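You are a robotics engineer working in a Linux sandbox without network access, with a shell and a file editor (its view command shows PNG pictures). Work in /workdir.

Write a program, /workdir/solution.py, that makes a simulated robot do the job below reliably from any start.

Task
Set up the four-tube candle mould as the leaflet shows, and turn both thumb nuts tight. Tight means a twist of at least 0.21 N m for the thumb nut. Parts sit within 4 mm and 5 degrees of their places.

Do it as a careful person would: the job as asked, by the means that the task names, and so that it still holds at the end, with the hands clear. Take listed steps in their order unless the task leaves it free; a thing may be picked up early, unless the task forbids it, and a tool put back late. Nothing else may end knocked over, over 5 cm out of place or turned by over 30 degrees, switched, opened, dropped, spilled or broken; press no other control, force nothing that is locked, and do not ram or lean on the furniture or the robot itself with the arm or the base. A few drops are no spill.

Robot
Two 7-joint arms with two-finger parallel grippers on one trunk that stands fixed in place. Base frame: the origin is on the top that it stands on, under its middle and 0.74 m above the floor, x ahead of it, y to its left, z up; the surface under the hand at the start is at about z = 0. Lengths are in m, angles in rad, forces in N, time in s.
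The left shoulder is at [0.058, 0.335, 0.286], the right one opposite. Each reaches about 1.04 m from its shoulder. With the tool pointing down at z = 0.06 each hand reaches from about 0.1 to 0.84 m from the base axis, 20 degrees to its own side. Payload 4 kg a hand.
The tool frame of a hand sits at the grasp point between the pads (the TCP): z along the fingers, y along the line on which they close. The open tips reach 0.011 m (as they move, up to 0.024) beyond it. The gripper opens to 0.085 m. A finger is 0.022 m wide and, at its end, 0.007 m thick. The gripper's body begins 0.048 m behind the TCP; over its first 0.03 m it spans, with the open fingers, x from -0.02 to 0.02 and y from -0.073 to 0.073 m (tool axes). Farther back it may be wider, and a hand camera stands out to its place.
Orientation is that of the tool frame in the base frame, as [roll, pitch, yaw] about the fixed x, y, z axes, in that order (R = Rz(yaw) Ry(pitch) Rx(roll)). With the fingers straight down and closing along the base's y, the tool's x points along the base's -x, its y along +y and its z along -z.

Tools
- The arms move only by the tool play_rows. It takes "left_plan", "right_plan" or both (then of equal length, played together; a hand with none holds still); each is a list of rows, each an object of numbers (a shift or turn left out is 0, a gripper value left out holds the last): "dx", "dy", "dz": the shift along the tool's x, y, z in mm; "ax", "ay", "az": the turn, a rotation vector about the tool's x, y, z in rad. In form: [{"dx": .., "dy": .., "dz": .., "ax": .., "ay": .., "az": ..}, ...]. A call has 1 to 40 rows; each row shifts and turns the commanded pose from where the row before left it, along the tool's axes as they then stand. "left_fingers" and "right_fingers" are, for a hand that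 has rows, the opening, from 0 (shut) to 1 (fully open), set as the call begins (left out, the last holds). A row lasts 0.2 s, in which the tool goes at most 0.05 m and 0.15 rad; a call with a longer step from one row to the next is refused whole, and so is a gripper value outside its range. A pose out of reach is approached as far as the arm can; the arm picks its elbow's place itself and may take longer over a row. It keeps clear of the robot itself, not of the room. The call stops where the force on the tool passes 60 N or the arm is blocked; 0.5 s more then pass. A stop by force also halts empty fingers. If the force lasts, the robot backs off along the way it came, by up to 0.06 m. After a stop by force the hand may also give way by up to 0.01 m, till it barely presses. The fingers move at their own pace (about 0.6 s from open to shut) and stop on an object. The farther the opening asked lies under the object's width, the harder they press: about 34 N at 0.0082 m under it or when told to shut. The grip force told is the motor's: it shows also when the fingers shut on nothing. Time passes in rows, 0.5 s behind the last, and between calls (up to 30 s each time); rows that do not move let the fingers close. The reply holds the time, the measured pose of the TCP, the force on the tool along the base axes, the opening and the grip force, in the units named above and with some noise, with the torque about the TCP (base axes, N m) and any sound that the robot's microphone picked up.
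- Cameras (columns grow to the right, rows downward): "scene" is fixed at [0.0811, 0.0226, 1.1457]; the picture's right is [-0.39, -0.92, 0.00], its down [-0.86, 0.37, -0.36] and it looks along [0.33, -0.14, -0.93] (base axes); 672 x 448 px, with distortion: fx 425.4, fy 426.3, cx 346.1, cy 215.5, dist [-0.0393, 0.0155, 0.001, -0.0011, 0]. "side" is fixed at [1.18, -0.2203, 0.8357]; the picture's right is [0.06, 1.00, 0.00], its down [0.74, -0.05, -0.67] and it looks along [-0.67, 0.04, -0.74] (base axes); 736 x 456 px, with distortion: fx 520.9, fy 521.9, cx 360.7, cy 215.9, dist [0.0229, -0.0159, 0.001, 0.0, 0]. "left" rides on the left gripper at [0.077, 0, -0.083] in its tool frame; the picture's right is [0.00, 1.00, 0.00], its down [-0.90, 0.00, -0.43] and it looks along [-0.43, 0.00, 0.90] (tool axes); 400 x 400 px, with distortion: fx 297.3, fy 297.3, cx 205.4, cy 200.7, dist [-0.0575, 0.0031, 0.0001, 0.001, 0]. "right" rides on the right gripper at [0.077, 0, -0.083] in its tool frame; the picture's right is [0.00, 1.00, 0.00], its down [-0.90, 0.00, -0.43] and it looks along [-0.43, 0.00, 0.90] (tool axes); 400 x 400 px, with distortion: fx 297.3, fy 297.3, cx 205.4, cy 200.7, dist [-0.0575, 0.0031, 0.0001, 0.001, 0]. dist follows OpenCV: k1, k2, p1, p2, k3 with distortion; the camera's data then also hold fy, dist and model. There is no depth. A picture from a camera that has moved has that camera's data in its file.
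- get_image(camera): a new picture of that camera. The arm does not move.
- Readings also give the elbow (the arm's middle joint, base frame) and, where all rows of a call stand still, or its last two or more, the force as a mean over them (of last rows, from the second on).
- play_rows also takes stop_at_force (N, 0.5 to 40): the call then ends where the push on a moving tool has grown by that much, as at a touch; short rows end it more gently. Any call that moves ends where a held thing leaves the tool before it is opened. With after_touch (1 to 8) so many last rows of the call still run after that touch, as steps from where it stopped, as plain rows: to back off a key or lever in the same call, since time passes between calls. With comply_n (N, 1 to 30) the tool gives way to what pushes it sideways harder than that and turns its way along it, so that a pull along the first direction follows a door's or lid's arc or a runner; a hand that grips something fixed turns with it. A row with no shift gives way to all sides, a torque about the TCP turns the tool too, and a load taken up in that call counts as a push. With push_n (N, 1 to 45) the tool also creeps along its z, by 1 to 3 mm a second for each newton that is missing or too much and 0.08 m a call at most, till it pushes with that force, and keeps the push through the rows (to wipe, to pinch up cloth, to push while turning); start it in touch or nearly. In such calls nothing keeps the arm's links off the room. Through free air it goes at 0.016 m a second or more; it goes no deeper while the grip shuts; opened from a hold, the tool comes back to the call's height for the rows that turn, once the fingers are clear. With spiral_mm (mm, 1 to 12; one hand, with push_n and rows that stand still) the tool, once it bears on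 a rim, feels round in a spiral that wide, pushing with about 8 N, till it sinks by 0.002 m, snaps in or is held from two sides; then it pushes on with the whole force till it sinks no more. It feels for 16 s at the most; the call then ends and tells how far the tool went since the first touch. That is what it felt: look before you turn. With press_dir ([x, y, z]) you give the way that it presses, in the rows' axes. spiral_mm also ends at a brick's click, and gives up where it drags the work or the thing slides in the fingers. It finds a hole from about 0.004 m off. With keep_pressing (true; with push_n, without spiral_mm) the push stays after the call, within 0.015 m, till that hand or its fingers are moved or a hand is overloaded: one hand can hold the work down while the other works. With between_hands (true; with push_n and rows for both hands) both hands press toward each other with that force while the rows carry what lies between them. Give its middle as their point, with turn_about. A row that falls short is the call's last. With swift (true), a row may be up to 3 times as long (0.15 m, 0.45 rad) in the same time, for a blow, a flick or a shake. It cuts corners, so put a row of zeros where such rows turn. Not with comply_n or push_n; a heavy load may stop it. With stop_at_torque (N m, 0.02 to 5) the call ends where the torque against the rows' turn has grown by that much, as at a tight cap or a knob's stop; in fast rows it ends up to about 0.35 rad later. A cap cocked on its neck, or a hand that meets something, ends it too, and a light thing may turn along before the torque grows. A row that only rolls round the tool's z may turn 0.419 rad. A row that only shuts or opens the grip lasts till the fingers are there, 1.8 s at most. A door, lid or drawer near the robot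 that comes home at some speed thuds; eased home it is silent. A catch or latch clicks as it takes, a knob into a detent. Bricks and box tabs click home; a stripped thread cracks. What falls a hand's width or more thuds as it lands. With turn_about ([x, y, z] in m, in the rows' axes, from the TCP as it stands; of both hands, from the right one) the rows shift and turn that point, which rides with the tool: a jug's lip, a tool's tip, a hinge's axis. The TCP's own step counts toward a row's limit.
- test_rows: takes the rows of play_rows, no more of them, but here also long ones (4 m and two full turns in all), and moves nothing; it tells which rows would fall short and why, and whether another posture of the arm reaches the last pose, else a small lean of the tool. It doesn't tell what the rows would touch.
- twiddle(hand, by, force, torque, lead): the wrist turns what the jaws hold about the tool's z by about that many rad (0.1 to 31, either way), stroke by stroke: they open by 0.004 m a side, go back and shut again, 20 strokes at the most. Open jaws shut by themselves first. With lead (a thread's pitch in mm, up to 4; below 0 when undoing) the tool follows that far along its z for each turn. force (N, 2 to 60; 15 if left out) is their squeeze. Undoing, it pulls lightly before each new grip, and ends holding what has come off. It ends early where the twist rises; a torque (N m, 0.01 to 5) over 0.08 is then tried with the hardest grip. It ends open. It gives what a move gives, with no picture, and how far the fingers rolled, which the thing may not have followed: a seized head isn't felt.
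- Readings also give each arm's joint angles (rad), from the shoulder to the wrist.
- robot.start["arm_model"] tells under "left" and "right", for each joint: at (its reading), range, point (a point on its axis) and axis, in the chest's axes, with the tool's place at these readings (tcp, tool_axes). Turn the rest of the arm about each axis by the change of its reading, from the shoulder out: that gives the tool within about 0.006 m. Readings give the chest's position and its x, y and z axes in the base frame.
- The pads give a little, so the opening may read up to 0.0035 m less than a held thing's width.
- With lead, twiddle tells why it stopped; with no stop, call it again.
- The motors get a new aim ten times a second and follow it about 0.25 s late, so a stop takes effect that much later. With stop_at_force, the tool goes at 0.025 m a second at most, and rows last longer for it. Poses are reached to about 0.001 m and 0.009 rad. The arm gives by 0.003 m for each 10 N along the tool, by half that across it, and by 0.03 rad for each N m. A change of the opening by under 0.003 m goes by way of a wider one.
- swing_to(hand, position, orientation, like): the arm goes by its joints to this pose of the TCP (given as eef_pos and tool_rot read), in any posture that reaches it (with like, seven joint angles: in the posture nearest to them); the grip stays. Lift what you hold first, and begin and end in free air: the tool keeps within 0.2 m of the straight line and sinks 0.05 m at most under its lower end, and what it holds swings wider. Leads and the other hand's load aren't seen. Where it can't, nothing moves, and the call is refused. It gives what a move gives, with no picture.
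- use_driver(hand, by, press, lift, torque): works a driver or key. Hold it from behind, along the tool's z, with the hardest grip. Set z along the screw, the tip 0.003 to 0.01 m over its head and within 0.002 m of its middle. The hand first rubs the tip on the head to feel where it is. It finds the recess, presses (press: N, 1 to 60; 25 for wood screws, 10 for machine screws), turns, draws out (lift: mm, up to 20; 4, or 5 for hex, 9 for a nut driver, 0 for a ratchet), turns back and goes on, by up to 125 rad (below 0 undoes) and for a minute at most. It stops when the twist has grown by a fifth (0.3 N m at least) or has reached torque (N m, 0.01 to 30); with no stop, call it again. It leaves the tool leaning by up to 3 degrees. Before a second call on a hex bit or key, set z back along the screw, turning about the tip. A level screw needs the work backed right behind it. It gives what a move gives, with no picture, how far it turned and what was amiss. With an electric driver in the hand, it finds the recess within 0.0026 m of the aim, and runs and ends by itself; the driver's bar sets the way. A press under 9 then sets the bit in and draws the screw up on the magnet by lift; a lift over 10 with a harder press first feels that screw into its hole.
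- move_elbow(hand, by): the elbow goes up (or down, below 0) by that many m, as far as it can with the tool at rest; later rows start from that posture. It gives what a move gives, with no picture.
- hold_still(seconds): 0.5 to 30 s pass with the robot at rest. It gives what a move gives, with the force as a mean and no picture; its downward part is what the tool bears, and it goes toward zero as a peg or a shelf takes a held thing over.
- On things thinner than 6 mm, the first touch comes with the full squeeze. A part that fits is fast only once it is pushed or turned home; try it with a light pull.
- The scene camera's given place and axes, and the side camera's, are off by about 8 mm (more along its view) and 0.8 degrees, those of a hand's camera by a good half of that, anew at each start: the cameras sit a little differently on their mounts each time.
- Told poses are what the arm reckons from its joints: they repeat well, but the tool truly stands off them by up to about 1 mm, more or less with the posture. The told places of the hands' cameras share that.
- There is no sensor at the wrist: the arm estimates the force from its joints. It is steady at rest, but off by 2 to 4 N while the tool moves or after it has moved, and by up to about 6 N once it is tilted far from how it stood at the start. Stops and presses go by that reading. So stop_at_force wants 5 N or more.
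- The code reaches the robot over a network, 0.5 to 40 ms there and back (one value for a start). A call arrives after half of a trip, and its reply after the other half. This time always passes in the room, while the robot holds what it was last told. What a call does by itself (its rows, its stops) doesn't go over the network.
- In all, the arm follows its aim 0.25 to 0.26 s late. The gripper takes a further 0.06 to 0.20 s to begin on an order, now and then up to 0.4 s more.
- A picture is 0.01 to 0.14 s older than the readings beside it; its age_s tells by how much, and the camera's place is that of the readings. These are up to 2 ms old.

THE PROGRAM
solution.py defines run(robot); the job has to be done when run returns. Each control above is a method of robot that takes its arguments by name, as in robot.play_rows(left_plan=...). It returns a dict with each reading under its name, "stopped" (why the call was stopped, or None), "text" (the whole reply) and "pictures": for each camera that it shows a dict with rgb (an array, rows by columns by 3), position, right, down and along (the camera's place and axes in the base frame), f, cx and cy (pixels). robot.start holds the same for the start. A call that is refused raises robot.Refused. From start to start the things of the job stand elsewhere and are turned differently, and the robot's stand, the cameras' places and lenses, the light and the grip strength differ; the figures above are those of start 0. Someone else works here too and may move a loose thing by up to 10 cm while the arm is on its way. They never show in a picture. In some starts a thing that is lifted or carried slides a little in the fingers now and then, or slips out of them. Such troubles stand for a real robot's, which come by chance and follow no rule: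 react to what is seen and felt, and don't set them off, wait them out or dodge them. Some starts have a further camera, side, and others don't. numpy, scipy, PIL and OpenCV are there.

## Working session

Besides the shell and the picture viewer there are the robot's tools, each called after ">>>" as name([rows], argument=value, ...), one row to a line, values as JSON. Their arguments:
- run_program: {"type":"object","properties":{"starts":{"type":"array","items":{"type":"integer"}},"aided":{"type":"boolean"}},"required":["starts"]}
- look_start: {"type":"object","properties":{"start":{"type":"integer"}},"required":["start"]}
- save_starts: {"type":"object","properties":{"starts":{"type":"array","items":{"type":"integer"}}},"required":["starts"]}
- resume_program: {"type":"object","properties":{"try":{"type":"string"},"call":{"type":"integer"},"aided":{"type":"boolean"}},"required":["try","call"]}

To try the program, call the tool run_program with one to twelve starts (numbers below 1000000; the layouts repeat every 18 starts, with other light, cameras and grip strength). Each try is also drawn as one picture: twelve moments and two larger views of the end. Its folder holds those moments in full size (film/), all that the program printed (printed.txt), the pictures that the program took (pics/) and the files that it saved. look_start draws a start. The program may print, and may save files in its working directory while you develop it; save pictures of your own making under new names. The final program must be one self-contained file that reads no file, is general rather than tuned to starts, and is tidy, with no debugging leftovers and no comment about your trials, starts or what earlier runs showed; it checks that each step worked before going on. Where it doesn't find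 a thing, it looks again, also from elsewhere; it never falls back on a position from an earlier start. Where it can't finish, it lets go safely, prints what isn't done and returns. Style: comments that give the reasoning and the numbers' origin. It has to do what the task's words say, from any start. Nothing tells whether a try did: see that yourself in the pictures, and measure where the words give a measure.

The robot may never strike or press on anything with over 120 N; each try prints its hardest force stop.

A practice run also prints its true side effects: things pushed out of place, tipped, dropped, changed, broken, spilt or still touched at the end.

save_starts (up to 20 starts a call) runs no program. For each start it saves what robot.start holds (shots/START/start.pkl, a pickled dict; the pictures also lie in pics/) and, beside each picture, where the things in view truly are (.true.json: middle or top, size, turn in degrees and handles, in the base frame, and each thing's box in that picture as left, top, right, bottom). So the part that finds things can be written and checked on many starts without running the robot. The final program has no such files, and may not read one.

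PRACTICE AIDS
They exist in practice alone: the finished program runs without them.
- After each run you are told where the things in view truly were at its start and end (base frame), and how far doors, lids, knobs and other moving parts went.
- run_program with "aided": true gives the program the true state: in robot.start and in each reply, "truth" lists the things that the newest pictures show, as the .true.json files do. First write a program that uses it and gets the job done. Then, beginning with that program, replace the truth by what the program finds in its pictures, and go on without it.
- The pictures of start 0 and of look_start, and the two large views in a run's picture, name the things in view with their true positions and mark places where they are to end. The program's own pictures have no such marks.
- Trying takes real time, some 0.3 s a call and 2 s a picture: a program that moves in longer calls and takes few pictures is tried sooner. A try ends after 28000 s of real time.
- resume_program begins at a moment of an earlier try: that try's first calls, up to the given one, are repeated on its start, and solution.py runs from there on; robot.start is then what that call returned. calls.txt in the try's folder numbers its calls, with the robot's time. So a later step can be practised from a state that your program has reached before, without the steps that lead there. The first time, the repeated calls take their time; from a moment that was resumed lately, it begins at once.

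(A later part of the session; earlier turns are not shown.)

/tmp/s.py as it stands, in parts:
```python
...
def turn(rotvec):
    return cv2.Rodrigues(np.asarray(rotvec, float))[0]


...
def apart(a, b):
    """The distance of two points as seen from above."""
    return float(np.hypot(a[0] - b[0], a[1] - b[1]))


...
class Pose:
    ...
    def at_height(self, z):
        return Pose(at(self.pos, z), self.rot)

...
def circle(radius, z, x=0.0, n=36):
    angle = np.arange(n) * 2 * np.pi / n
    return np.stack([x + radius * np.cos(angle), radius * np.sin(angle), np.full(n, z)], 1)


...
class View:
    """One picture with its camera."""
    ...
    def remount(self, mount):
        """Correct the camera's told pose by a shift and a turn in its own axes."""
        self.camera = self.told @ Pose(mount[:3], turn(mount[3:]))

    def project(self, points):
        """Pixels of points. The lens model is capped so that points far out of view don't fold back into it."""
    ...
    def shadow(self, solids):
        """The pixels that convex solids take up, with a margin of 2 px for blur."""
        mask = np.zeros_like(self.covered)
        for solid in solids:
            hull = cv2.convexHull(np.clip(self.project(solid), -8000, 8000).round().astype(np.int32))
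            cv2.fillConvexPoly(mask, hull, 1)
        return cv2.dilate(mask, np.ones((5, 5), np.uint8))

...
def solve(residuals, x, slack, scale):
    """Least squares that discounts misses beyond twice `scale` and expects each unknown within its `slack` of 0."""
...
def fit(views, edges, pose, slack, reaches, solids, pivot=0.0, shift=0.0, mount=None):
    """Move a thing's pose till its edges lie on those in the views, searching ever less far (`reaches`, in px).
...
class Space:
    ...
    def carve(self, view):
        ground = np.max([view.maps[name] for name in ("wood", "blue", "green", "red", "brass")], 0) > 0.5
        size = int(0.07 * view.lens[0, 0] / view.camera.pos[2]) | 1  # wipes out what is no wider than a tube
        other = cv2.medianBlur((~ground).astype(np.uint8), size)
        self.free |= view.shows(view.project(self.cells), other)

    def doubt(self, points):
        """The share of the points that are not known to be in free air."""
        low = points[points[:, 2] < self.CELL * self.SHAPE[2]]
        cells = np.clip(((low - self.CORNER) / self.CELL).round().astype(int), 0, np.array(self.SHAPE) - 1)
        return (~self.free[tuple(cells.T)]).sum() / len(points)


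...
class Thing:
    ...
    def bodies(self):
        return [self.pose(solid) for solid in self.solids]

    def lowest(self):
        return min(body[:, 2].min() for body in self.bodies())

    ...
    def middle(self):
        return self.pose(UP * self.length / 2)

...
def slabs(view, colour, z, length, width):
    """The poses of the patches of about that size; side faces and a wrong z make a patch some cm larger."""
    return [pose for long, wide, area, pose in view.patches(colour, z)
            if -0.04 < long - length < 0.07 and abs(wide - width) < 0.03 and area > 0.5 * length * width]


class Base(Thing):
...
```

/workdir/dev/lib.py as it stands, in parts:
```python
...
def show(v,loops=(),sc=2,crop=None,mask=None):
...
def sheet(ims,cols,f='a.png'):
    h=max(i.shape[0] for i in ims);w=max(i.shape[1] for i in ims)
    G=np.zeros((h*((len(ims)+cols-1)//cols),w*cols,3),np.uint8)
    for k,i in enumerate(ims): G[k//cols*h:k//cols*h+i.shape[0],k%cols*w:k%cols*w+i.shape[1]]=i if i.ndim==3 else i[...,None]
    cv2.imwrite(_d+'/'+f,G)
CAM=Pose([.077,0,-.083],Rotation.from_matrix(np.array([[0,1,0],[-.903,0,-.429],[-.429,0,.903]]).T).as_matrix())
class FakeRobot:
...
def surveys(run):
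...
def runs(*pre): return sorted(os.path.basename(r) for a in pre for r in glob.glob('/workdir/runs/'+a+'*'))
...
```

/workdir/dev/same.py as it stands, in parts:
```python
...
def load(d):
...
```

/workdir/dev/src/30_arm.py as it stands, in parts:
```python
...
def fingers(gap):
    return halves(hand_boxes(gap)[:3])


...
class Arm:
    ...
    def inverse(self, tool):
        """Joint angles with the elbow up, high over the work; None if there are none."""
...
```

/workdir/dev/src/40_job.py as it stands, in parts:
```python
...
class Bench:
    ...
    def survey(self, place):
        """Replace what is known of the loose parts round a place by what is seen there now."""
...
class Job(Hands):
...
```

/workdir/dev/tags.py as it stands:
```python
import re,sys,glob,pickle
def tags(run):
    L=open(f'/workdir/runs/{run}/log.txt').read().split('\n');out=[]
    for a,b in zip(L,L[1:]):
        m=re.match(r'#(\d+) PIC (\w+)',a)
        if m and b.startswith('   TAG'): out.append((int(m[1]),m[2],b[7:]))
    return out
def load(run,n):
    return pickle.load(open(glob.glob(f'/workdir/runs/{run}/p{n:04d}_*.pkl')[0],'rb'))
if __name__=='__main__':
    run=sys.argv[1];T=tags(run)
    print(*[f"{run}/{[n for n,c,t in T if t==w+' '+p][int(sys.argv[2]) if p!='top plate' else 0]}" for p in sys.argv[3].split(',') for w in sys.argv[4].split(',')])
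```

```bash
cd /workdir/runs/037_start510; ls; ls pics | wc -l; sed -n 60,140p calls.txt | cut -c1-220; cat ../../dev/lib.py; cat ../../dev/t43.py
```

```text
calls.txt
film
film.png
pics
printed.txt
solution.py
310
60 130.3 s get_image
61 131.2 s play_rows
62 139.3 s play_rows
63 140.0 s play_rows
64 140.0 s get_image
65 140.8 s play_rows
66 142.4 s play_rows
67 143.7 s play_rows
68 146.0 s play_rows
69 148.0 s swing_to
70 149.7 s play_rows
71 149.7 s get_image
72 152.4 s swing_to
73 152.4 s get_image
74 155.1 s swing_to
75 155.1 s get_image
76 157.2 s swing_to
77 158.9 s play_rows
78 158.9 s get_image
79 159.9 s play_rows
80 159.9 s get_image
81 160.9 s play_rows
82 163.6 s play_rows
83 165.2 s play_rows
84 165.9 s play_rows
85 167.4 s play_rows
86 169.3 s play_rows
87 170.5 s swing_to
88 172.0 s play_rows
89 175.0 s swing_to
90 176.7 s play_rows
91 176.7 s get_image
92 179.0 s swing_to
93 179.0 s get_image
94 181.2 s swing_to
95 181.2 s get_image
96 186.1 s swing_to
97 186.1 s get_image
98 189.6 s swing_to
99 189.7 s get_image
100 193.2 s swing_to
101 193.2 s get_image
102 199.3 s swing_to
103 199.3 s get_image
104 202.8 s swing_to
105 202.8 s get_image
106 206.4 s swing_to
107 206.4 s get_image
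108 213.4 s swing_to
109 215.3 s play_rows
110 215.3 s get_image
111 216.5 s play_rows
112 216.5 s get_image
113 217.5 s play_rows
114 219.0 s play_rows
115 220.1 s play_rows
116 224.1 s swing_to
117 225.8 s play_rows
118 225.8 s get_image
119 228.7 s swing_to
120 228.7 s get_image
121 231.7 s swing_to
122 231.7 s get_image
123 236.4 s swing_to
124 236.4 s get_image
125 240.0 s swing_to
126 240.0 s get_image
127 243.6 s swing_to
128 243.6 s get_image
129 249.4 s swing_to
130 249.4 s get_image
131 252.9 s swing_to
132 252.9 s get_image
133 256.5 s swing_to
134 256.5 s get_image
135 259.2 s swing_to
136 260.9 s play_rows
137 260.9 s get_image
138 262.1 s play_rows
139 262.1 s get_image
140 263.1 s play_rows
import glob as _g,pickle,json,sys,os
_d=os.path.dirname(os.path.abspath(__file__))
for _f in sorted(_g.glob(_d+'/src/*.py')): exec(compile(open(_f).read(),_f,'exec'))
from tags import tags,load
import glob
np.set_printoptions(precision=2,suppress=True,linewidth=200)
def tool_of(d,h): return Pose(d['last'][h+'_eef_pos'],Rotation.from_euler('xyz',d['last'][h+'_tool_rot']).as_matrix())
def show(v,loops=(),sc=2,crop=None,mask=None):
    im=np.clip(v.rgb-6,0,255).astype(np.uint8)[...,::-1].copy();o=np.zeros(2)
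    if mask is not None: im[cv2.morphologyEx(mask,cv2.MORPH_GRADIENT,np.ones((2,2),np.uint8))>0]=(255,0,255)
    if crop is not None:
        c,r=crop;o=np.round(c)-r;im=cv2.getRectSubPix(im,(2*r+1,2*r+1),tuple(map(float,np.round(c))))
    im=cv2.resize(im,None,fx=sc,fy=sc,interpolation=cv2.INTER_CUBIC)
    for P,col in zip(loops,[(0,255,255),(255,0,0),(0,0,255),(0,255,0)]*20):
        for u in v.project(P)-o:
            if abs(u).max()<3000: cv2.circle(im,tuple(np.round((u+.5)*sc-.5).astype(int).tolist()),1,col,-1)
    return im
def sheet(ims,cols,f='a.png'):
    h=max(i.shape[0] for i in ims);w=max(i.shape[1] for i in ims)
    G=np.zeros((h*((len(ims)+cols-1)//cols),w*cols,3),np.uint8)
    for k,i in enumerate(ims): G[k//cols*h:k//cols*h+i.shape[0],k%cols*w:k%cols*w+i.shape[1]]=i if i.ndim==3 else i[...,None]
    cv2.imwrite(_d+'/'+f,G)
CAM=Pose([.077,0,-.083],Rotation.from_matrix(np.array([[0,1,0],[-.903,0,-.429],[-.429,0,.903]]).T).as_matrix())
class FakeRobot:
    Refused=ValueError
    def __init__(s): s.start=pickle.load(open('/workdir/shots/0/start.pkl','rb'))
def pics(run,h=None): return sorted((int(os.path.basename(f)[1:5]),f.split('_')[-1][:-4]) for f in glob.glob(f'/workdir/runs/{run}/p*_{h or "*"}.pkl'))
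def state(run,n):
    F=sorted(glob.glob(f'/workdir/runs/{run}/s????.pkl'));F=[f for k,f in enumerate(F) if int(f[-8:-4])<=n or k<2]
    return pickle.load(open(F[-1],'rb')) if F else None
def hview(run,n,cal=True):
    h=dict(pics(run))[n];d=load(run,n)
    v=View(d['pic']);v.tool=tool_of(d,h);v.truth=d['truth'];v.gap=d['last'][h+'_finger_gap'];v.n=n;v.h=h
    v.told=v.tool@CAM;v.remount(mount_of(run,h) if cal else np.zeros(6))
    v.covered=v.shadow([v.tool(b) for b in fingers(v.gap)]);return v
_MC={}
def mount_of(run,h):
    if int(run[:3])>=23:
        s=state(run,0);m=s['mounts'][h=='right'];L=CAM.inverse()@Pose(*s['lens'][h=='right'])@Pose(m[:3],turn(m[3:]));return np.append(L.pos,turn_of(L.rot))
    if 16<=int(run[:3])<22: return state(run,0)['mounts'][h=='right']
    if (run,h) not in _MC:
        V=[hview(run,n,False) for n,_ in pics(run,h)[:5]]
        b=Base((slabs(V[0],'green',.017,.28,.08) or [Pose(*state(run,0)['base'])])[0].at_height(0));m=np.zeros(6);S=b.bodies()[1:]
        p=fit(V,b.edges,b.pose,[0.01, 0.01, 0.0005, 0, 0, 0.05] + [0.005] * 3 + [0.01] * 3,(18, 14, 10, 7, 5, 3, 2, 1.5),S,mount=m)
        _MC[run,h]=m;_MC[run,h,'q']=(support(V,b.edges,p,S),np.median([np.median(abs(v.match(v.tool,e,'darker',4,None)(v.tool))) for v in V for e in PAD_EDGES]))
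    return _MC[run,h]
def tpose(t): return Pose(at(t['centre'],t['foot_top_z'][0]),about_z(np.radians(t['yaw'])))
def job_at(run,n):
    j=Job(FakeRobot());s=state(run,n)
    for a,m in zip(j.arms,s['mounts']): a.mount=m
    j.base=Base(Pose(*s['base']));j.arm=j.arms[s['arm']];j.space.free=np.unpackbits(s['free'])[:j.space.free.size].reshape(j.space.SHAPE)>0
    for k,p,r,i in s['parts']:
        q=globals()[k](Pose(p,r));q.seat=None if i is None else q.seats[i];j.parts.append(q)
    j.pegs=[Peg(Pose(p)) for p in s['pegs']];return j
KIND={'wick pin':Pin,'mould tube':Tube,'spacer sleeve':Spacer,'top plate':Plate,'thumb nut':Nut,'mould base':Base}
def surveys(run):
    import re
    out=[];cur=None
    for l in open(f'/workdir/runs/{run}/log.txt'):
        if l.startswith('>> survey'): cur=(np.array(re.findall(r'-?\d+\.\d*',l)[:3],float),[])
        elif l.startswith('<< survey'):
            if len(cur[1])>=2+(int(run[:3])>16): out.append(cur)
            cur=None
        elif cur and 'PIC' in l: cur[1].append(int(l.split()[0][1:]))
    return out
def truths(v): return [KIND[t['name']](tpose(t)) for t in v.truth if t['name'] in KIND and t['tilt']<5]
def overlay(v,things,sc=2,crop=None,st=2):
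    L=[np.vstack([t.pose(e[0])[::st] for e in t.edges(v,t.pose)]) for t in things]
    return show(v,[np.vstack(L)] if L else [],sc,crop)
def fits(run,who):
    "yield (picture number, caller, thing name, q, pos, line) of the logged fits"
    import re
    n=0
    for l in open(f'/workdir/runs/{run}/log.txt'):
        if ' PIC ' in l: n=int(l.split()[0][1:])
        m=re.match(r'\s*FIT (\w+) (.*?) q (\S+) at \[(.*?)\] d \[(.*?)\]',l)
        if m and m[1] in who: yield n,m[1],m[2],float(m[3]),np.array(m[4].split(),float)/1e3,np.array(m[5].split(),float)/1e3,' '.join(l.split())
def runs(*pre): return sorted(os.path.basename(r) for a in pre for r in glob.glob('/workdir/runs/'+a+'*'))
def parts_of(v,t,solids=[]):
    h=v.shadow(solids);return [(n,*np.round(v.agreement(t.pose(e),n,np.zeros((1,3)),h)[:,0],1).tolist()) for e,n in t.edges(v,t.pose)]
def blocks(run,name):
    "picture numbers taken directly under '>> name'"
    out=[];cur=None
    for l in open(f'/workdir/runs/{run}/log.txt'):
        if l.startswith('>> '+name): cur=[];out.append(cur)
        elif l.startswith(('>>','!!')): cur=None
        elif cur is not None and ' PIC ' in l: cur.append(int(l.split()[0][1:]))
    return out
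# t43.py RUN/START/N kind : show the candidates of one survey
from lib import *
from t19 import replay
r,s,n=sys.argv[1].split('/');run=f'0{r}_start{s}';p,N=next(x for x in surveys(run) if x[1][0]>=int(n));K=globals()[sys.argv[2]]
j,V,log=replay(run,p,N,K)
print(N)
for q in log:
    if type(q) is K and q.score>.3: print(np.round(q.middle()*1e3).astype(int).tolist(),'tilt',round(np.degrees(q.pose.tilt)),'q',round(float(q.score),2),'kept',int(q in j.parts),'low %.0f'%(q.lowest()*1e3),'doubt %.2f'%j.space.doubt(q.middle()+circle(.03,0,n=8)))
print([(t['centre'],t['tilt']) for t in V[0].truth or [] if KIND.get(t['name']) is K]);sheet([overlay(v,j.parts,1.1) for v in V],3)
```

View /workdir/runs/037_start510/film.png

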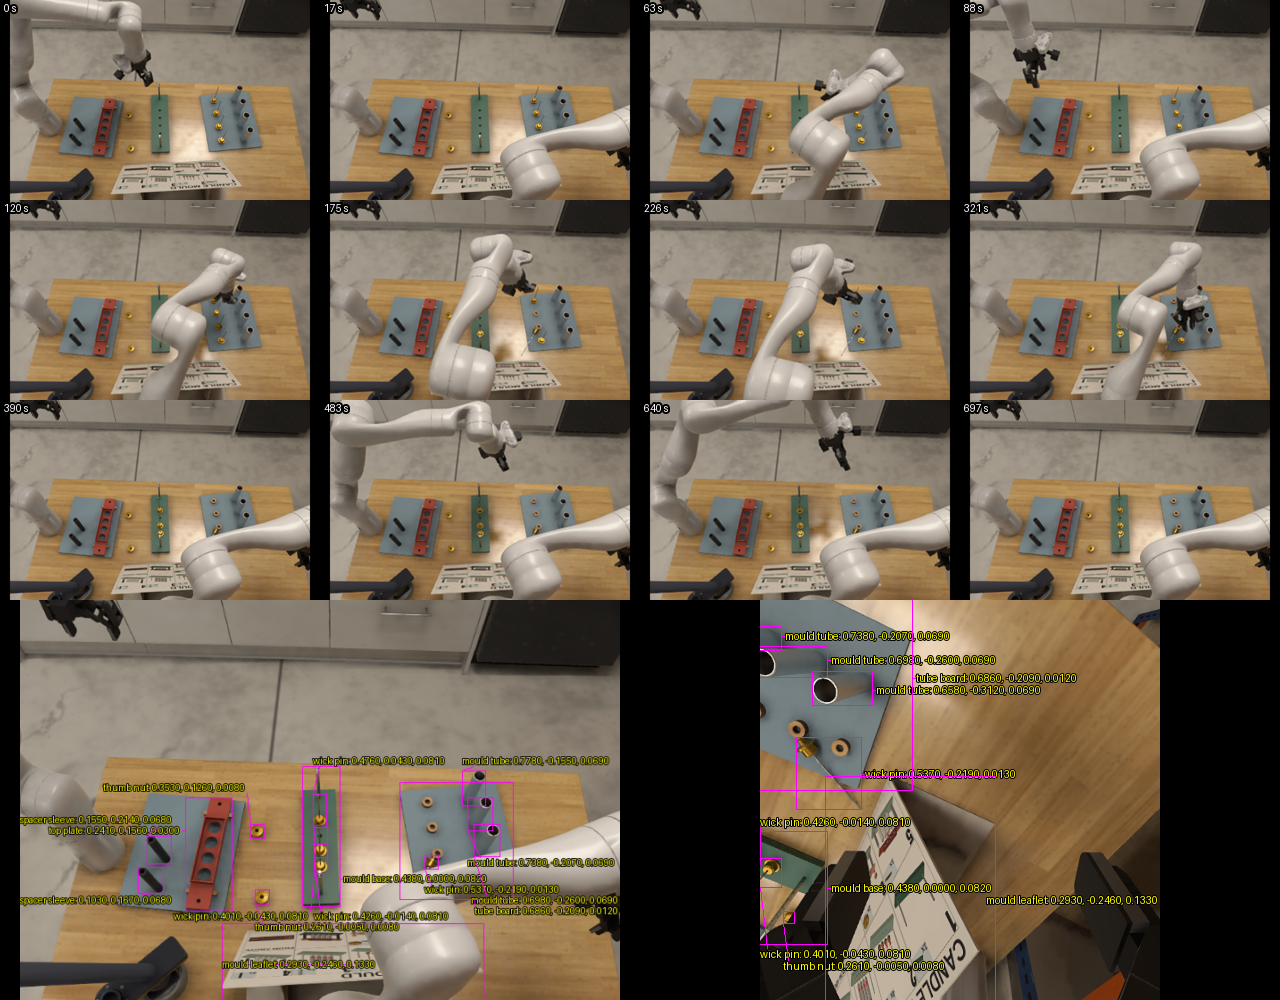

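```bash
cd /workdir/runs/037_start510; ls pics | head -30; ls pics | grep png | tr '\n' ' '; cat pics/$(ls pics | grep json | sed -n 20p); cat ../../dev/t19.py; cat ../../dev/devlog.py ../../dev/devlog2.py
```

```text
000_left.json
000_left.png
000_right.json
000_right.png
000_scene.json
000_scene.png
000_side.json
000_side.png
006_scene.json
006_scene.png
007_side.json
007_side.png
008_scene.json
008_scene.png
009_side.json
009_side.png
011_left.json
011_left.png
014_left.json
014_left.png
017_left.json
017_left.png
020_left.json
020_left.png
025_left.json
025_left.png
030_right.json
030_right.png
033_right.json
033_right.png
000_left.png 000_right.png 000_scene.png 000_side.png 006_scene.png 007_side.png 008_scene.png 009_side.png 011_left.png 014_left.png 017_left.png 020_left.png 025_left.png 030_right.png 033_right.png 036_right.png 039_right.png 042_right.png 047_left.png 049_left.png 052_left.png 054_left.png 057_left.png 060_left.png 065_right.png 067_right.png 077_right.png 082_right.png 090_right.png 092_right.png 094_right.png 098_right.png 100_right.png 113_right.png 115_right.png 117_right.png 120_right.png 122_right.png 124_right.png 127_right.png 129_right.png 131_right.png 135_right.png 137_right.png 144_right.png 146_right.png 148_right.png 150_right.png 153_right.png 155_right.png 157_right.png 160_right.png 162_right.png 165_right.png 167_right.png 176_right.png 181_right.png 188_right.png 191_right.png 193_right.png 196_right.png 198_right.png 207_right.png 212_right.png 220_right.png 222_right.png 224_right.png 226_right.png 228_right.png 230_right.png 233_right.png 235_right.png 237_right.png 239_scene.png 240_side.png 242_left.png 244_left.png 246_left.png 248_left.png 250_left.png 254_left.png 256_left.png 258_left.png 260_left.png 262_left.png 264_left.png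 267_left.png 269_left.png 271_left.png 273_left.png 275_left.png 277_left.png 280_left.png 282_left.png 284_left.png 286_left.png 288_left.png 291_left.png 294_left.png 296_left.png 298_left.png 300_left.png 302_left.png 304_left.png 306_left.png 309_left.png 311_left.png 313_left.png 316_right.png 318_right.png 320_right.png 323_left.png 325_left.png 328_left.png 330_scene.png 331_side.png 333_left.png 335_left.png 337_left.png 339_left.png 341_left.png 343_left.png 345_left.png 348_left.png 350_left.png 352_left.png 354_left.png 356_left.png 358_left.png 360_left.png 362_left.png 365_left.png 367_left.png 369_left.png 371_left.png 373_left.png 375_left.png 377_left.png 380_left.png 382_left.png 385_left.png 387_left.png 389_left.png 391_left.png 393_left.png 395_left.png 397_left.png 399_left.png 401_left.png 405_right.png 407_right.png 409_right.png 412_left.png 414_left.png 416_left.png {"position": [0.3502, 0.0014, 0.3559], "right": [-0.7473, -0.6645, 0.0002], "down": [-0.4643, 0.5224, 0.7152], "along": [-0.4753, 0.5344, -0.6989], "f": 297.3, "cx": 205.4, "cy": 200.7, "fy": 297.3, "dist": [-0.0575, 0.0031, 0.0001, 0.001, 0], "model": "radial", "age_s": 0.036}# replay the surveys of runs
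from lib import *
def replay(run,p,N,first=None):
    import lib
    if first: lib.STEPS=(first,*[k for k in STEPS if k is not first])
    j=job_at(run,N[0]);j.parts=[q for q in j.parts if q.seat];V=[hview(run,n) for n in N];j.views_of=lambda p:V;log=[]
    ad=j.confirm
    def confirm(part,views):
        part.score=-1;r=ad(part,views);log.append(part);return r
    j.confirm=confirm;j.survey(p);return j,V,log
if __name__=='__main__':
  G={}
  for run in sorted(os.path.basename(r) for a in sys.argv[1:] for r in glob.glob('../runs/'+a+'*')):
    last=None
    for p,N in surveys(run):
        j,V,log=replay(run,p,N);T=[t for t in {(t['name'],*t['centre']):t for v in V for t in v.truth or []}.values() if t['name'] in KIND and t['name']!='mould base'];hit=set()
        for q in log+[q for q in j.parts if q not in log]:
            c=[(norm(q.middle()-t['centre']),k) for k,t in enumerate(T) if KIND[t['name']] is type(q)];d,k=min(c,default=(1,0))
            dt=abs(np.degrees(q.pose.tilt)-T[k]['tilt']) if c else 99;dt=min(dt,abs(180-np.degrees(q.pose.tilt)-T[k]['tilt'])) if c else 99
            ok=d<.009 and dt<10
            if q in j.parts:
                if ok:
                    hit.add(k)
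                    if q in log: G.setdefault((q.name,q.pose.tilt>.1),[]).append([q.score,*(q.middle()-T[k]['centre'])*1e3,dt,q.tint(V)])
                else: print(run,N,'FALSE',q.name,q.middle()*1e3,'tint %.2f low %.3f tilt %.0f q %.2f d %.0f doubt %.2f'%(q.tint(V),q.lowest(),np.degrees(q.pose.tilt),getattr(q,'score',-1),d*1e3,j.space.doubt(q.middle()+circle(.03,0,n=8))))
            elif not ok and q.score>.38 and not any(apart(o.pose.pos,q.pose.pos)<.012 and o.score>q.score for o in j.parts if hasattr(o,'score')): G.setdefault(('near miss '+q.name,q.pose.tilt>.1),[]).append([q.score,0,0,0,0,q.tint(V)])
        for k,t in enumerate(T):
            if k not in hit and apart(t['centre'],p)<.2 and all(v.shows(v.project(t['centre'])) for v in V):
                print(run,N,'MISSED',t['name'],t['centre'],t['tilt'],[(q.name[:5],round(float(q.score),2),round(np.degrees(q.pose.tilt))) for q in log if min(apart(q.middle(),t['centre']),apart(q.pose.pos,t['centre']))<.03])
  for k,g in sorted(G.items()): g=np.array(g);print(k[0],'lying' if k[1] else '',len(g),'q',np.percentile(g[:,0],[0,10,50,100]),g[:,1:].mean(0),g[:,1:].std(0),'tint',np.percentile(g[:,-1],[0,10,50,100]))

import pickle as _pk, time as _tm
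np.set_printoptions(precision=4,suppress=True,linewidth=220)
_TR=[]
_LOG=open('log.txt','w')
def LOG(*a):
    print(*a,file=_LOG,flush=True)
class _Spy:
    def __init__(s,r):
        s._r=r;s.start=dict(r.start);s.start.setdefault('arm_model',_MODEL);s.Refused=r.Refused;s._n=0;s._last=r.start
    def __getattr__(s,name):
        def call(**kw):
            s._n+=1
            try: r=getattr(s._r,name)(**kw)
            except s.Refused as e:
                LOG(f'#{s._n}',name,'REFUSED',e);raise
            _TR.append((s._n,name,{k:v for k,v in r.items() if k not in('pictures',)}))
            if name=='twiddle':
                LOG('KEYS',{k:v for k,v in r.items() if not k.startswith(('left','right','chest','text','truth','pictures'))})
                if 'fingers rolled' not in r:
                    import re as _re;r['fingers rolled']=float(_re.search(r'fingers rolled: (\S+)',r['text'])[1])
            if name=='get_image':
                c=kw['camera']
                _pk.dump(dict(pic={k:v for k,v in r['pictures'][c].items()},last={k:v for k,v in s._last.items() if k not in('pictures','text')},truth=r.get('truth')),open(f'p{s._n:04d}_{c}.pkl','wb'))
                LOG(f'#{s._n} PIC {c}')
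            elif name=='test_rows': LOG(f'#{s._n} test',r['text'])
            else:
                s._last=r
                h=kw.get('hand') or ('left' if 'left_plan' in kw else 'right')
                o={k:(round(v,3) if isinstance(v,float) else v) for k,v in kw.items() if k not in('hand','left_plan','right_plan','position','orientation','like','press_dir','turn_about')}
                if h+'_plan' in kw: o['n']=len(kw[h+'_plan'])
                ex=[l for l in r['text'].split('\n') if not l.startswith(('left_','right_','chest','clock','left joints','right joints','stops so','force stops so'))]
                LOG(f"#{s._n} [{r['clock']:.0f}] {name[:5]} {h[0]}",o,'p',np.round(np.array(r[h+'_eef_pos'])*1e3,1),'r',np.array(r[h+'_tool_rot']),'F',np.array(r[h+'_ft_force']),'M',np.array(r[h+'_moment']),'g',round(r[h+'_finger_gap']*1e3,1),r[h+'_grasp_force'],*(['q',np.round(r[h+'_joint angles'],2)] if name in('swing_to','twiddle') else []),*ex)
            return r
        return call
_run=run
def run(robot):
    try: _run(_Spy(robot))
    finally: _pk.dump(_TR,open('calls.pkl','wb'))
_MODEL={'left': {'at': [-0.12392, 0.33528, -0.75573, 1.55456, 0.2337, 1.34495, 2.48325], 'range': [[-3.05433, 3.05433], [-2.19911, 2.19911], [-3.05433, 3.05433], [0.03491, 2.53073], [-3.05433, 3.05433], [-2.04204, 2.04204], [-3.05433, 3.05433]], 'point': [[0.06, 0.33, -0.1283], [0.0593, 0.3353, 0.0], [0.1272, 0.3502, 0.1987], [0.1924, 0.3537, 0.3988], [0.3497, 0.2245, 0.3535], [0.4314, 0.1614, 0.3298], [0.4313, 0.1613, 0.1624]], 'axis': [[0.0, 0.0, -1.0], [-0.1236, 0.9923, 0.0], [0.3265, 0.0407, 0.9443], [0.5528, 0.8022, -0.2256], [0.7719, -0.5949, -0.2241], [0.6104, 0.7921, 0.0], [-0.0002, 0.0001, -1.0]], 'slides': [False, False, False, False, False, False, False], 'tcp': [0.4313, 0.1613,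 0.0203], 'tool_axes': [[-1.0, -0.0017, 0.0002], [-0.0017, 1.0, 0.0001], [-0.0002, 0.0001, -1.0]]}, 'right': {'at': [-0.5798, 0.39567, 0.35901, 1.26484, -0.13544, 1.50465, -2.21866], 'range': [[-3.05433, 3.05433], [-2.19911, 2.19911], [-3.05433, 3.05433], [0.03491, 2.53073], [-3.05433, 3.05433], [-2.04204, 2.04204], [-3.05433, 3.05433]], 'point': [[0.06, -0.33, -0.1283], [0.0571, -0.3345, 0.0], [0.1214, -0.3843, 0.1942], [0.1942, -0.4248, 0.3874], [0.3249, -0.5867, 0.3728], [0.3888, -0.6708, 0.3658], [0.3889, -0.6708, 0.1983]], 'axis': [[0.0, 0.0, 1.0], [0.5479, 0.8366, 0.0], [-0.3225, 0.2112, -0.9227], [0.7842, 0.6056, -0.1354], [-0.6027, 0.7952, 0.0662], [0.7969, 0.6041, -0.0007], [0.0007, 0.0003, 1.0]], 'slides': [False, False, False, False, False, False, False], 'tcp': [0.3888, -0.6708, 0.0563], 'tool_axes': [[-1.0, -0.0008, 0.0007], [-0.0008, 1.0, -0.0003], [-0.0007, -0.0003, -1.0]]}}

# ---- development wrappers (never part of the final file) ----
_NAMES={'tube':'mould tube'}
_TRUTH=[None]
def _near(thing):
    T=[t for t in (_TR[-1][2].get('truth') or []) if t['name']==_NAMES.get(thing.name,thing.name)] if _TR else []
    if not T: return ''
    m=thing.middle() if thing.name!='mould base' else thing.pose(UP*.082)
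    t=min(T,key=lambda t:norm(np.array(t['centre'])-m))
    s='err %s ttilt %.1f'%(np.round((m-t['centre'])*1e3,1),t['tilt'])
    if thing.name=='thumb nut': s+=' z %.0f yaw %.0f'%(t['centre'][2]*1e3,t['yaw'])
    if not thing.round: s+=' dyaw %.2f'%np.degrees(wrap(thing.pose.yaw-np.radians(t['yaw']),np.pi))
    return s
_refit=Thing.refit
def _refit2(self,views,*a,**k):
    import sys as _s
    p=self.pose;r=_refit(self,views,*a,**k)
    if r or _s._getframe(1).f_code.co_name!='confirm' or _s._getframe(2).f_code.co_name=='inspect': LOG('   FIT',_s._getframe(1).f_code.co_name,self.name,'q %.2f'%self.score,'at',np.round(self.pose.pos*1e3,1),'d',np.round((self.pose.pos-p.pos)*1e3,1),'tilt %.1f'%np.degrees(self.pose.tilt),_near(self))
    return r
Thing.refit=_refit2
def _wrap(cls,name,after=None):
    f=getattr(cls,name)
    def g(self,*a,**k):
        LOG('>>',name,*[getattr(x,'name','') if not isinstance(x,np.ndarray) else np.round(x,3) for x in a]);t=_tm.process_time()
        try: r=f(self,*a,**k)
        except Trouble as e: LOG('!! TROUBLE',name,e);raise
        if after: LOG('<<',name,'cpu %.1f'%(_tm.process_time()-t),after(self,r,*a))
        return r
    setattr(cls,name,g)
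def _state(job):
    return dict(lens=[(a.lens.pos,a.lens.rot) for a in job.arms],mounts=[a.mount for a in job.arms],base=(job.base.pose.pos,job.base.pose.rot),arm=job.arms.index(job.arm),free=np.packbits(job.space.free),
        parts=[(type(p).__name__,p.pose.pos,p.pose.rot,p.seats.index(p.seat) if p.seat else None) for p in job.parts],pegs=[p.pose.pos for p in job.pegs])
def _save(job):
    _pk.dump(_state(job),open('s%04d.pkl'%job.robot._n,'wb'));return ''
_wrap(Job,'calibrate',lambda s,r,a:(np.round(a.mount*1e3,1),_near(s.base),_save(s)))
_wrap(Job,'survey',lambda s,r,*a:_save(s)+''.join('\n      %s %s tilt %.0f q %.2f %s'%(p.name,np.round(p.pose.pos*1e3),np.degrees(p.pose.tilt),getattr(p,'score',0),_near(p)) for p in s.parts if not p.seat))
_wrap(Job,'plan',lambda s,r,*a:r and (r[0].name,'pick tilt %.2f yaw %.2f h %.3f'%(np.pi-(r[1]@r[2]).tilt,(r[1]@r[2]).yaw,r[2].pos[2])))
_wrap(Job,'install',lambda s,r,*a:_save(s))
_wrap(Job,'hints',lambda s,r,*a:np.round(r,2).tolist())
for _n in('fetch','insert','set_down','hand_over','examine','recover','inspect','tighten','screw','let_go'): _wrap(Job,_n)
```

```bash
cd /workdir/dev; cat > clean.py <<'EOF'
# views from the pics/ folder of a run without logging
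from lib import *
def cpics(run,h=None): return sorted((int(os.path.basename(f).split('_')[0]),f.split('_')[-1][:-4]) for f in glob.glob(f'/workdir/runs/{run}/pics/*_{h or "*"}.png'))
_C={}
def cview(run,n,cal=True,gap=.085):
    h=[c for k,c in cpics(run) if k==n][0];f=f'/workdir/runs/{run}/pics/{n:03d}_{h}'
    d=json.load(open(f+'.json'));d['rgb']=cv2.imread(f+'.png')[...,::-1];v=View(d);v.n=n;v.h=h
    if h in('left','right'):
        v.tool=v.told@CAM.inverse();v.remount(ccal(run,h)[0] if cal else np.zeros(6));v.covered=v.shadow([v.tool(b) for b in fingers(gap)])
    return v
def ccal(run,h):
    if (run,h) not in _C:
        V=[cview(run,n,False) for n,_ in cpics(run,h)[1:6]]
        b=Base(slabs(V[0],'green',.017,.28,.08)[0].at_height(0));m=np.zeros(6);S=b.bodies()[1:]
        p=fit(V,b.edges,b.pose,[0.01, 0.01, 0.0005, 0, 0, 0.05] + [0.005] * 3 + [0.01] * 3,(18, 14, 10, 7, 5, 3, 2, 1.5),S,mount=m)
        _C[run,h]=(m,p.at_height(0))
    return _C[run,h]
def cjob(run,N):
    j=Job(FakeRobot());V=[cview(run,n) for n in N];j.base=Base(ccal(run,V[0].h)[1]);j.views_of=lambda p:V
    for n,c in cpics(run):
        if 0<n<=max(N) and (n<100 or n in N): j.space.carve(cview(run,n))
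    log=[];ad=j.confirm
    def confirm(part,views):
        part.score=-1;part.guess=part.pose;part.ok=ad(part,views);log.append(part);return part.ok
    j.confirm=confirm;return j,V,log
def target(V):
    A=np.zeros((3,3));b=np.zeros(3)
    for v in V:
        d=(v.tool.rot@turn([0,-.35,0]))[:,2];P=np.eye(3)-np.outer(d,d);A+=P;b+=P@v.told.pos
    return np.linalg.solve(A,b)
EOF
cat > t80.py <<'EOF'
from clean import *
run='037_start510';ims=[]
for N in ((113,115,117),(120,122,124),(144,146,148),(150,153,155),(226,228,230),(233,235,237),(316,318,320),(405,407,409)):
    j,V,log=cjob(run,N);p=target(V);j.survey(p);print(N,p)
    for q in log:
        if type(q) is Pin and apart(q.guess.pos,(.59,-.2))<.08: print('  guess',np.round(q.guess.pos*1e3),np.round(q.guess.axis,2),'mid',np.round(q.middle()*1e3),'q %.2f'%q.score,q.ok,q in j.parts,'low %.0f'%(q.lowest()*1e3),'doubt',j.space.doubt(q.middle()+circle(.03,0,n=8)))
    if len(ims)<12: ims+=[show(v,[],3,(v.project([.545,-.215,.015]),65)) for v in V]
sheet(ims,3)
EOF
export OMP_NUM_THREADS=1; python t80.py
```

```text
(113, 115, 117) [ 0.61 -0.18  0.02]
  guess [ 579. -251.    5.] [0. 0. 1.] mid [ 579. -251.   85.] q 0.88 True True low 13 doubt 0.0
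  guess [ 605. -200.   25.] [-0.95 -0.26 -0.2 ] mid [ 537. -219.   10.] q 0.32 False False low -6 doubt 0.0
(120, 122, 124) [ 0.44 -0.    0.02]
  guess [ 611. -210.   14.] [-1.   -0.07  0.04] mid [ 539. -215.   17.] q 0.35 False False low -0 doubt 0.0
(144, 146, 148) [ 0.59 -0.21  0.02]
  guess [ 579. -252.    5.] [0. 0. 1.] mid [ 579. -252.   85.] q 0.88 True True low 13 doubt 0.0
  guess [ 605. -200.   23.] [-0.95 -0.26 -0.2 ] mid [ 537. -219.    9.] q 0.25 False False low -7 doubt 0.0
(150, 153, 155) [ 0.44 -0.    0.01]
  guess [ 611. -209.   15.] [-0.98 -0.17 -0.08] mid [ 540. -221.   10.] q 0.29 False False low 0 doubt 0.0
(226, 228, 230) [ 0.26 -0.02  0.02]
(233, 235, 237) [0.39 0.12 0.02]
(316, 318, 320) [ 0.66 -0.38  0.02]
(405, 407, 409) [ 0.66 -0.38  0.02]
```

View /workdir/dev/a.png

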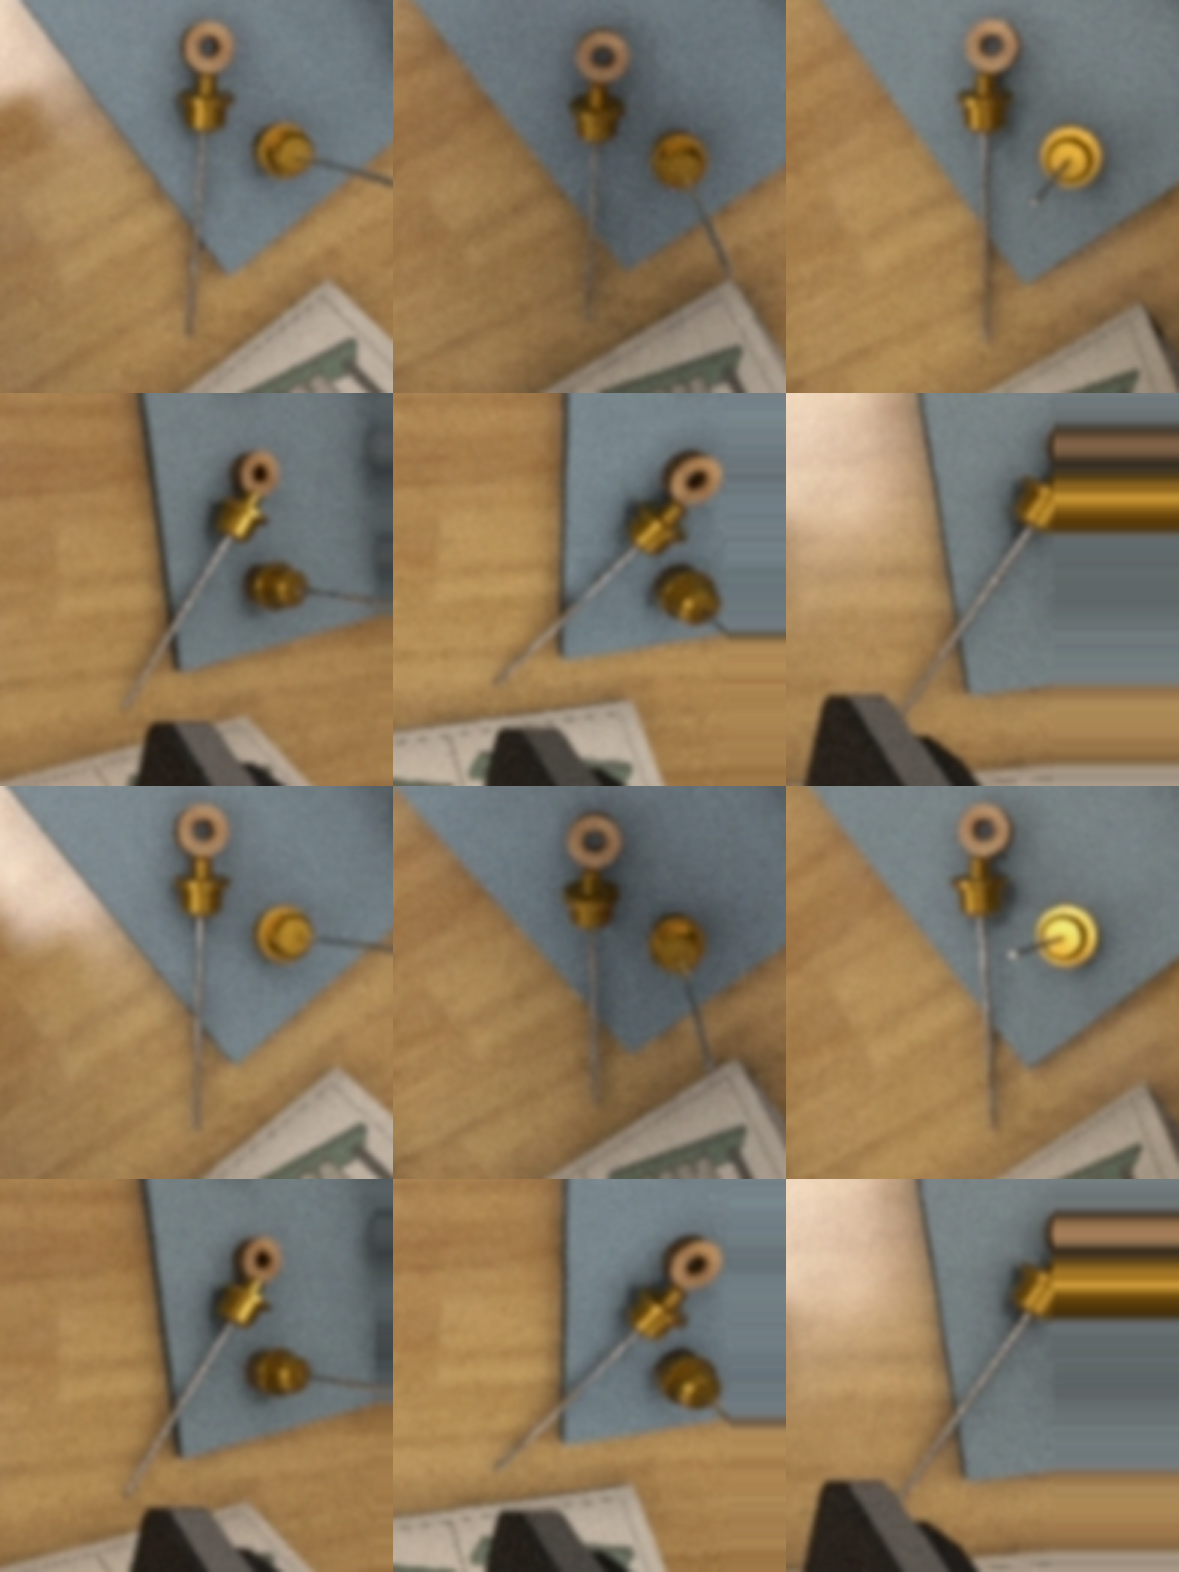

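```bash
cd /workdir/dev; cat > t81.py <<'EOF'
# collect surveys with candidates for lying pins (true and false)
from clean import *
import re
cases=[]
for run in runs('02','03'):
    if not os.path.exists(f'../runs/{run}/log.txt') or int(run[:3])<23: continue
    try: S=surveys(run)
    except Exception as e: continue
    for p,N in S:
        if len(N)!=3: continue
        try: T=load(run,N[0])['truth']
        except Exception: continue
        if not T: continue
        T={tuple(t['centre']):t for n in N for t in load(run,n)['truth'] or []}.values()
        ly=[t for t in T if t['name']=='wick pin' and t['tilt']>9 and apart(t['centre'],p)<.25]
        cases.append((run,p,N,[(t['centre'],t['tilt']) for t in ly]))
pickle.dump(cases,open('pins.pkl','wb'))
print(len(cases),sum(bool(c[3]) for c in cases));
from collections import Counter
print(Counter(c[0] for c in cases if c[3]))
EOF
export OMP_NUM_THREADS=1; time python t81.py; df -h /workdir | tail -1
```

```text
1605 244
Counter({'025_start314': 50, '025_start312': 44, '036_start1016': 38, '025_start303': 28, '024_start315': 26, '036_start1002': 18, '036_start1025': 12, '025_start316': 10, '036_start1011': 5, '024_start314': 3, '025_start307': 3, '025_start301': 2, '023_start312': 1, '023_start317': 1, '035_start1020': 1, '035_start1038': 1, '035_start1067': 1})
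/dev/vda        252G   18G   64G  23% /
real	0m32.511s
user	0m5.892s
sys	0m4.719s
```

```bash
cd /workdir/runs/036_start1016; grep -n "TROUBLE\|>> install top" log.txt | head -40; cat ../../dev/sg
```

```text
458:!! TROUBLE fetch the wick pin is not where it was seen
459:!! TROUBLE install the wick pin is not where it was seen
509:!! TROUBLE fetch the wick pin is not where it was seen
510:!! TROUBLE install the wick pin is not where it was seen
774:!! TROUBLE plan the wick pin cannot be taken as it lies
775:!! TROUBLE install the wick pin cannot be taken as it lies
1192:!! TROUBLE fetch the fingers met something over the wick pin
1193:!! TROUBLE install the fingers met something over the wick pin
1413:!! TROUBLE plan the wick pin cannot be taken as it lies
1414:!! TROUBLE install the wick pin cannot be taken as it lies
1518:!! TROUBLE fetch the wick pin is not between the fingers
1519:!! TROUBLE install the wick pin is not between the fingers
2117:!! TROUBLE fetch the tube is not where it was seen
2118:!! TROUBLE install the tube is not where it was seen
2500:>> install top plate 
2549:!! TROUBLE install the top plate does not sit in its place
2616:>> install top plate 
2635:!! TROUBLE install the top plate has to wait till the mould is checked
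2746:>> install top plate 
#!/bin/bash
# sg RUN from to : compact log between call numbers
awk -v a=$2 -v b=$3 '/^#/{n=substr($1,2)+0} n>=a&&n<=b' /workdir/runs/$1/log.txt | grep -v -e PIC -e "FIT confirm" -e "^      .*tilt 0 q" | sed -e "s/  */ /g; s/ M \[[^]]*\]//; s/ F \[[^]]*\]//; s/stopped in row [0-9]* ([a-z]* hand)/STOP/; s/: the force on the tool changed.*//; s/; the commanded.*//; s/play_ //; s/[a-z]*_fingers/f/; s/stop_at_force/sf/; s/'//g; s/\[ /[/g; s/ \]/]/g; s/ r \[[^]]*\]//; s/ q \[.*\]//" | cut -c1-${4:-130}
```

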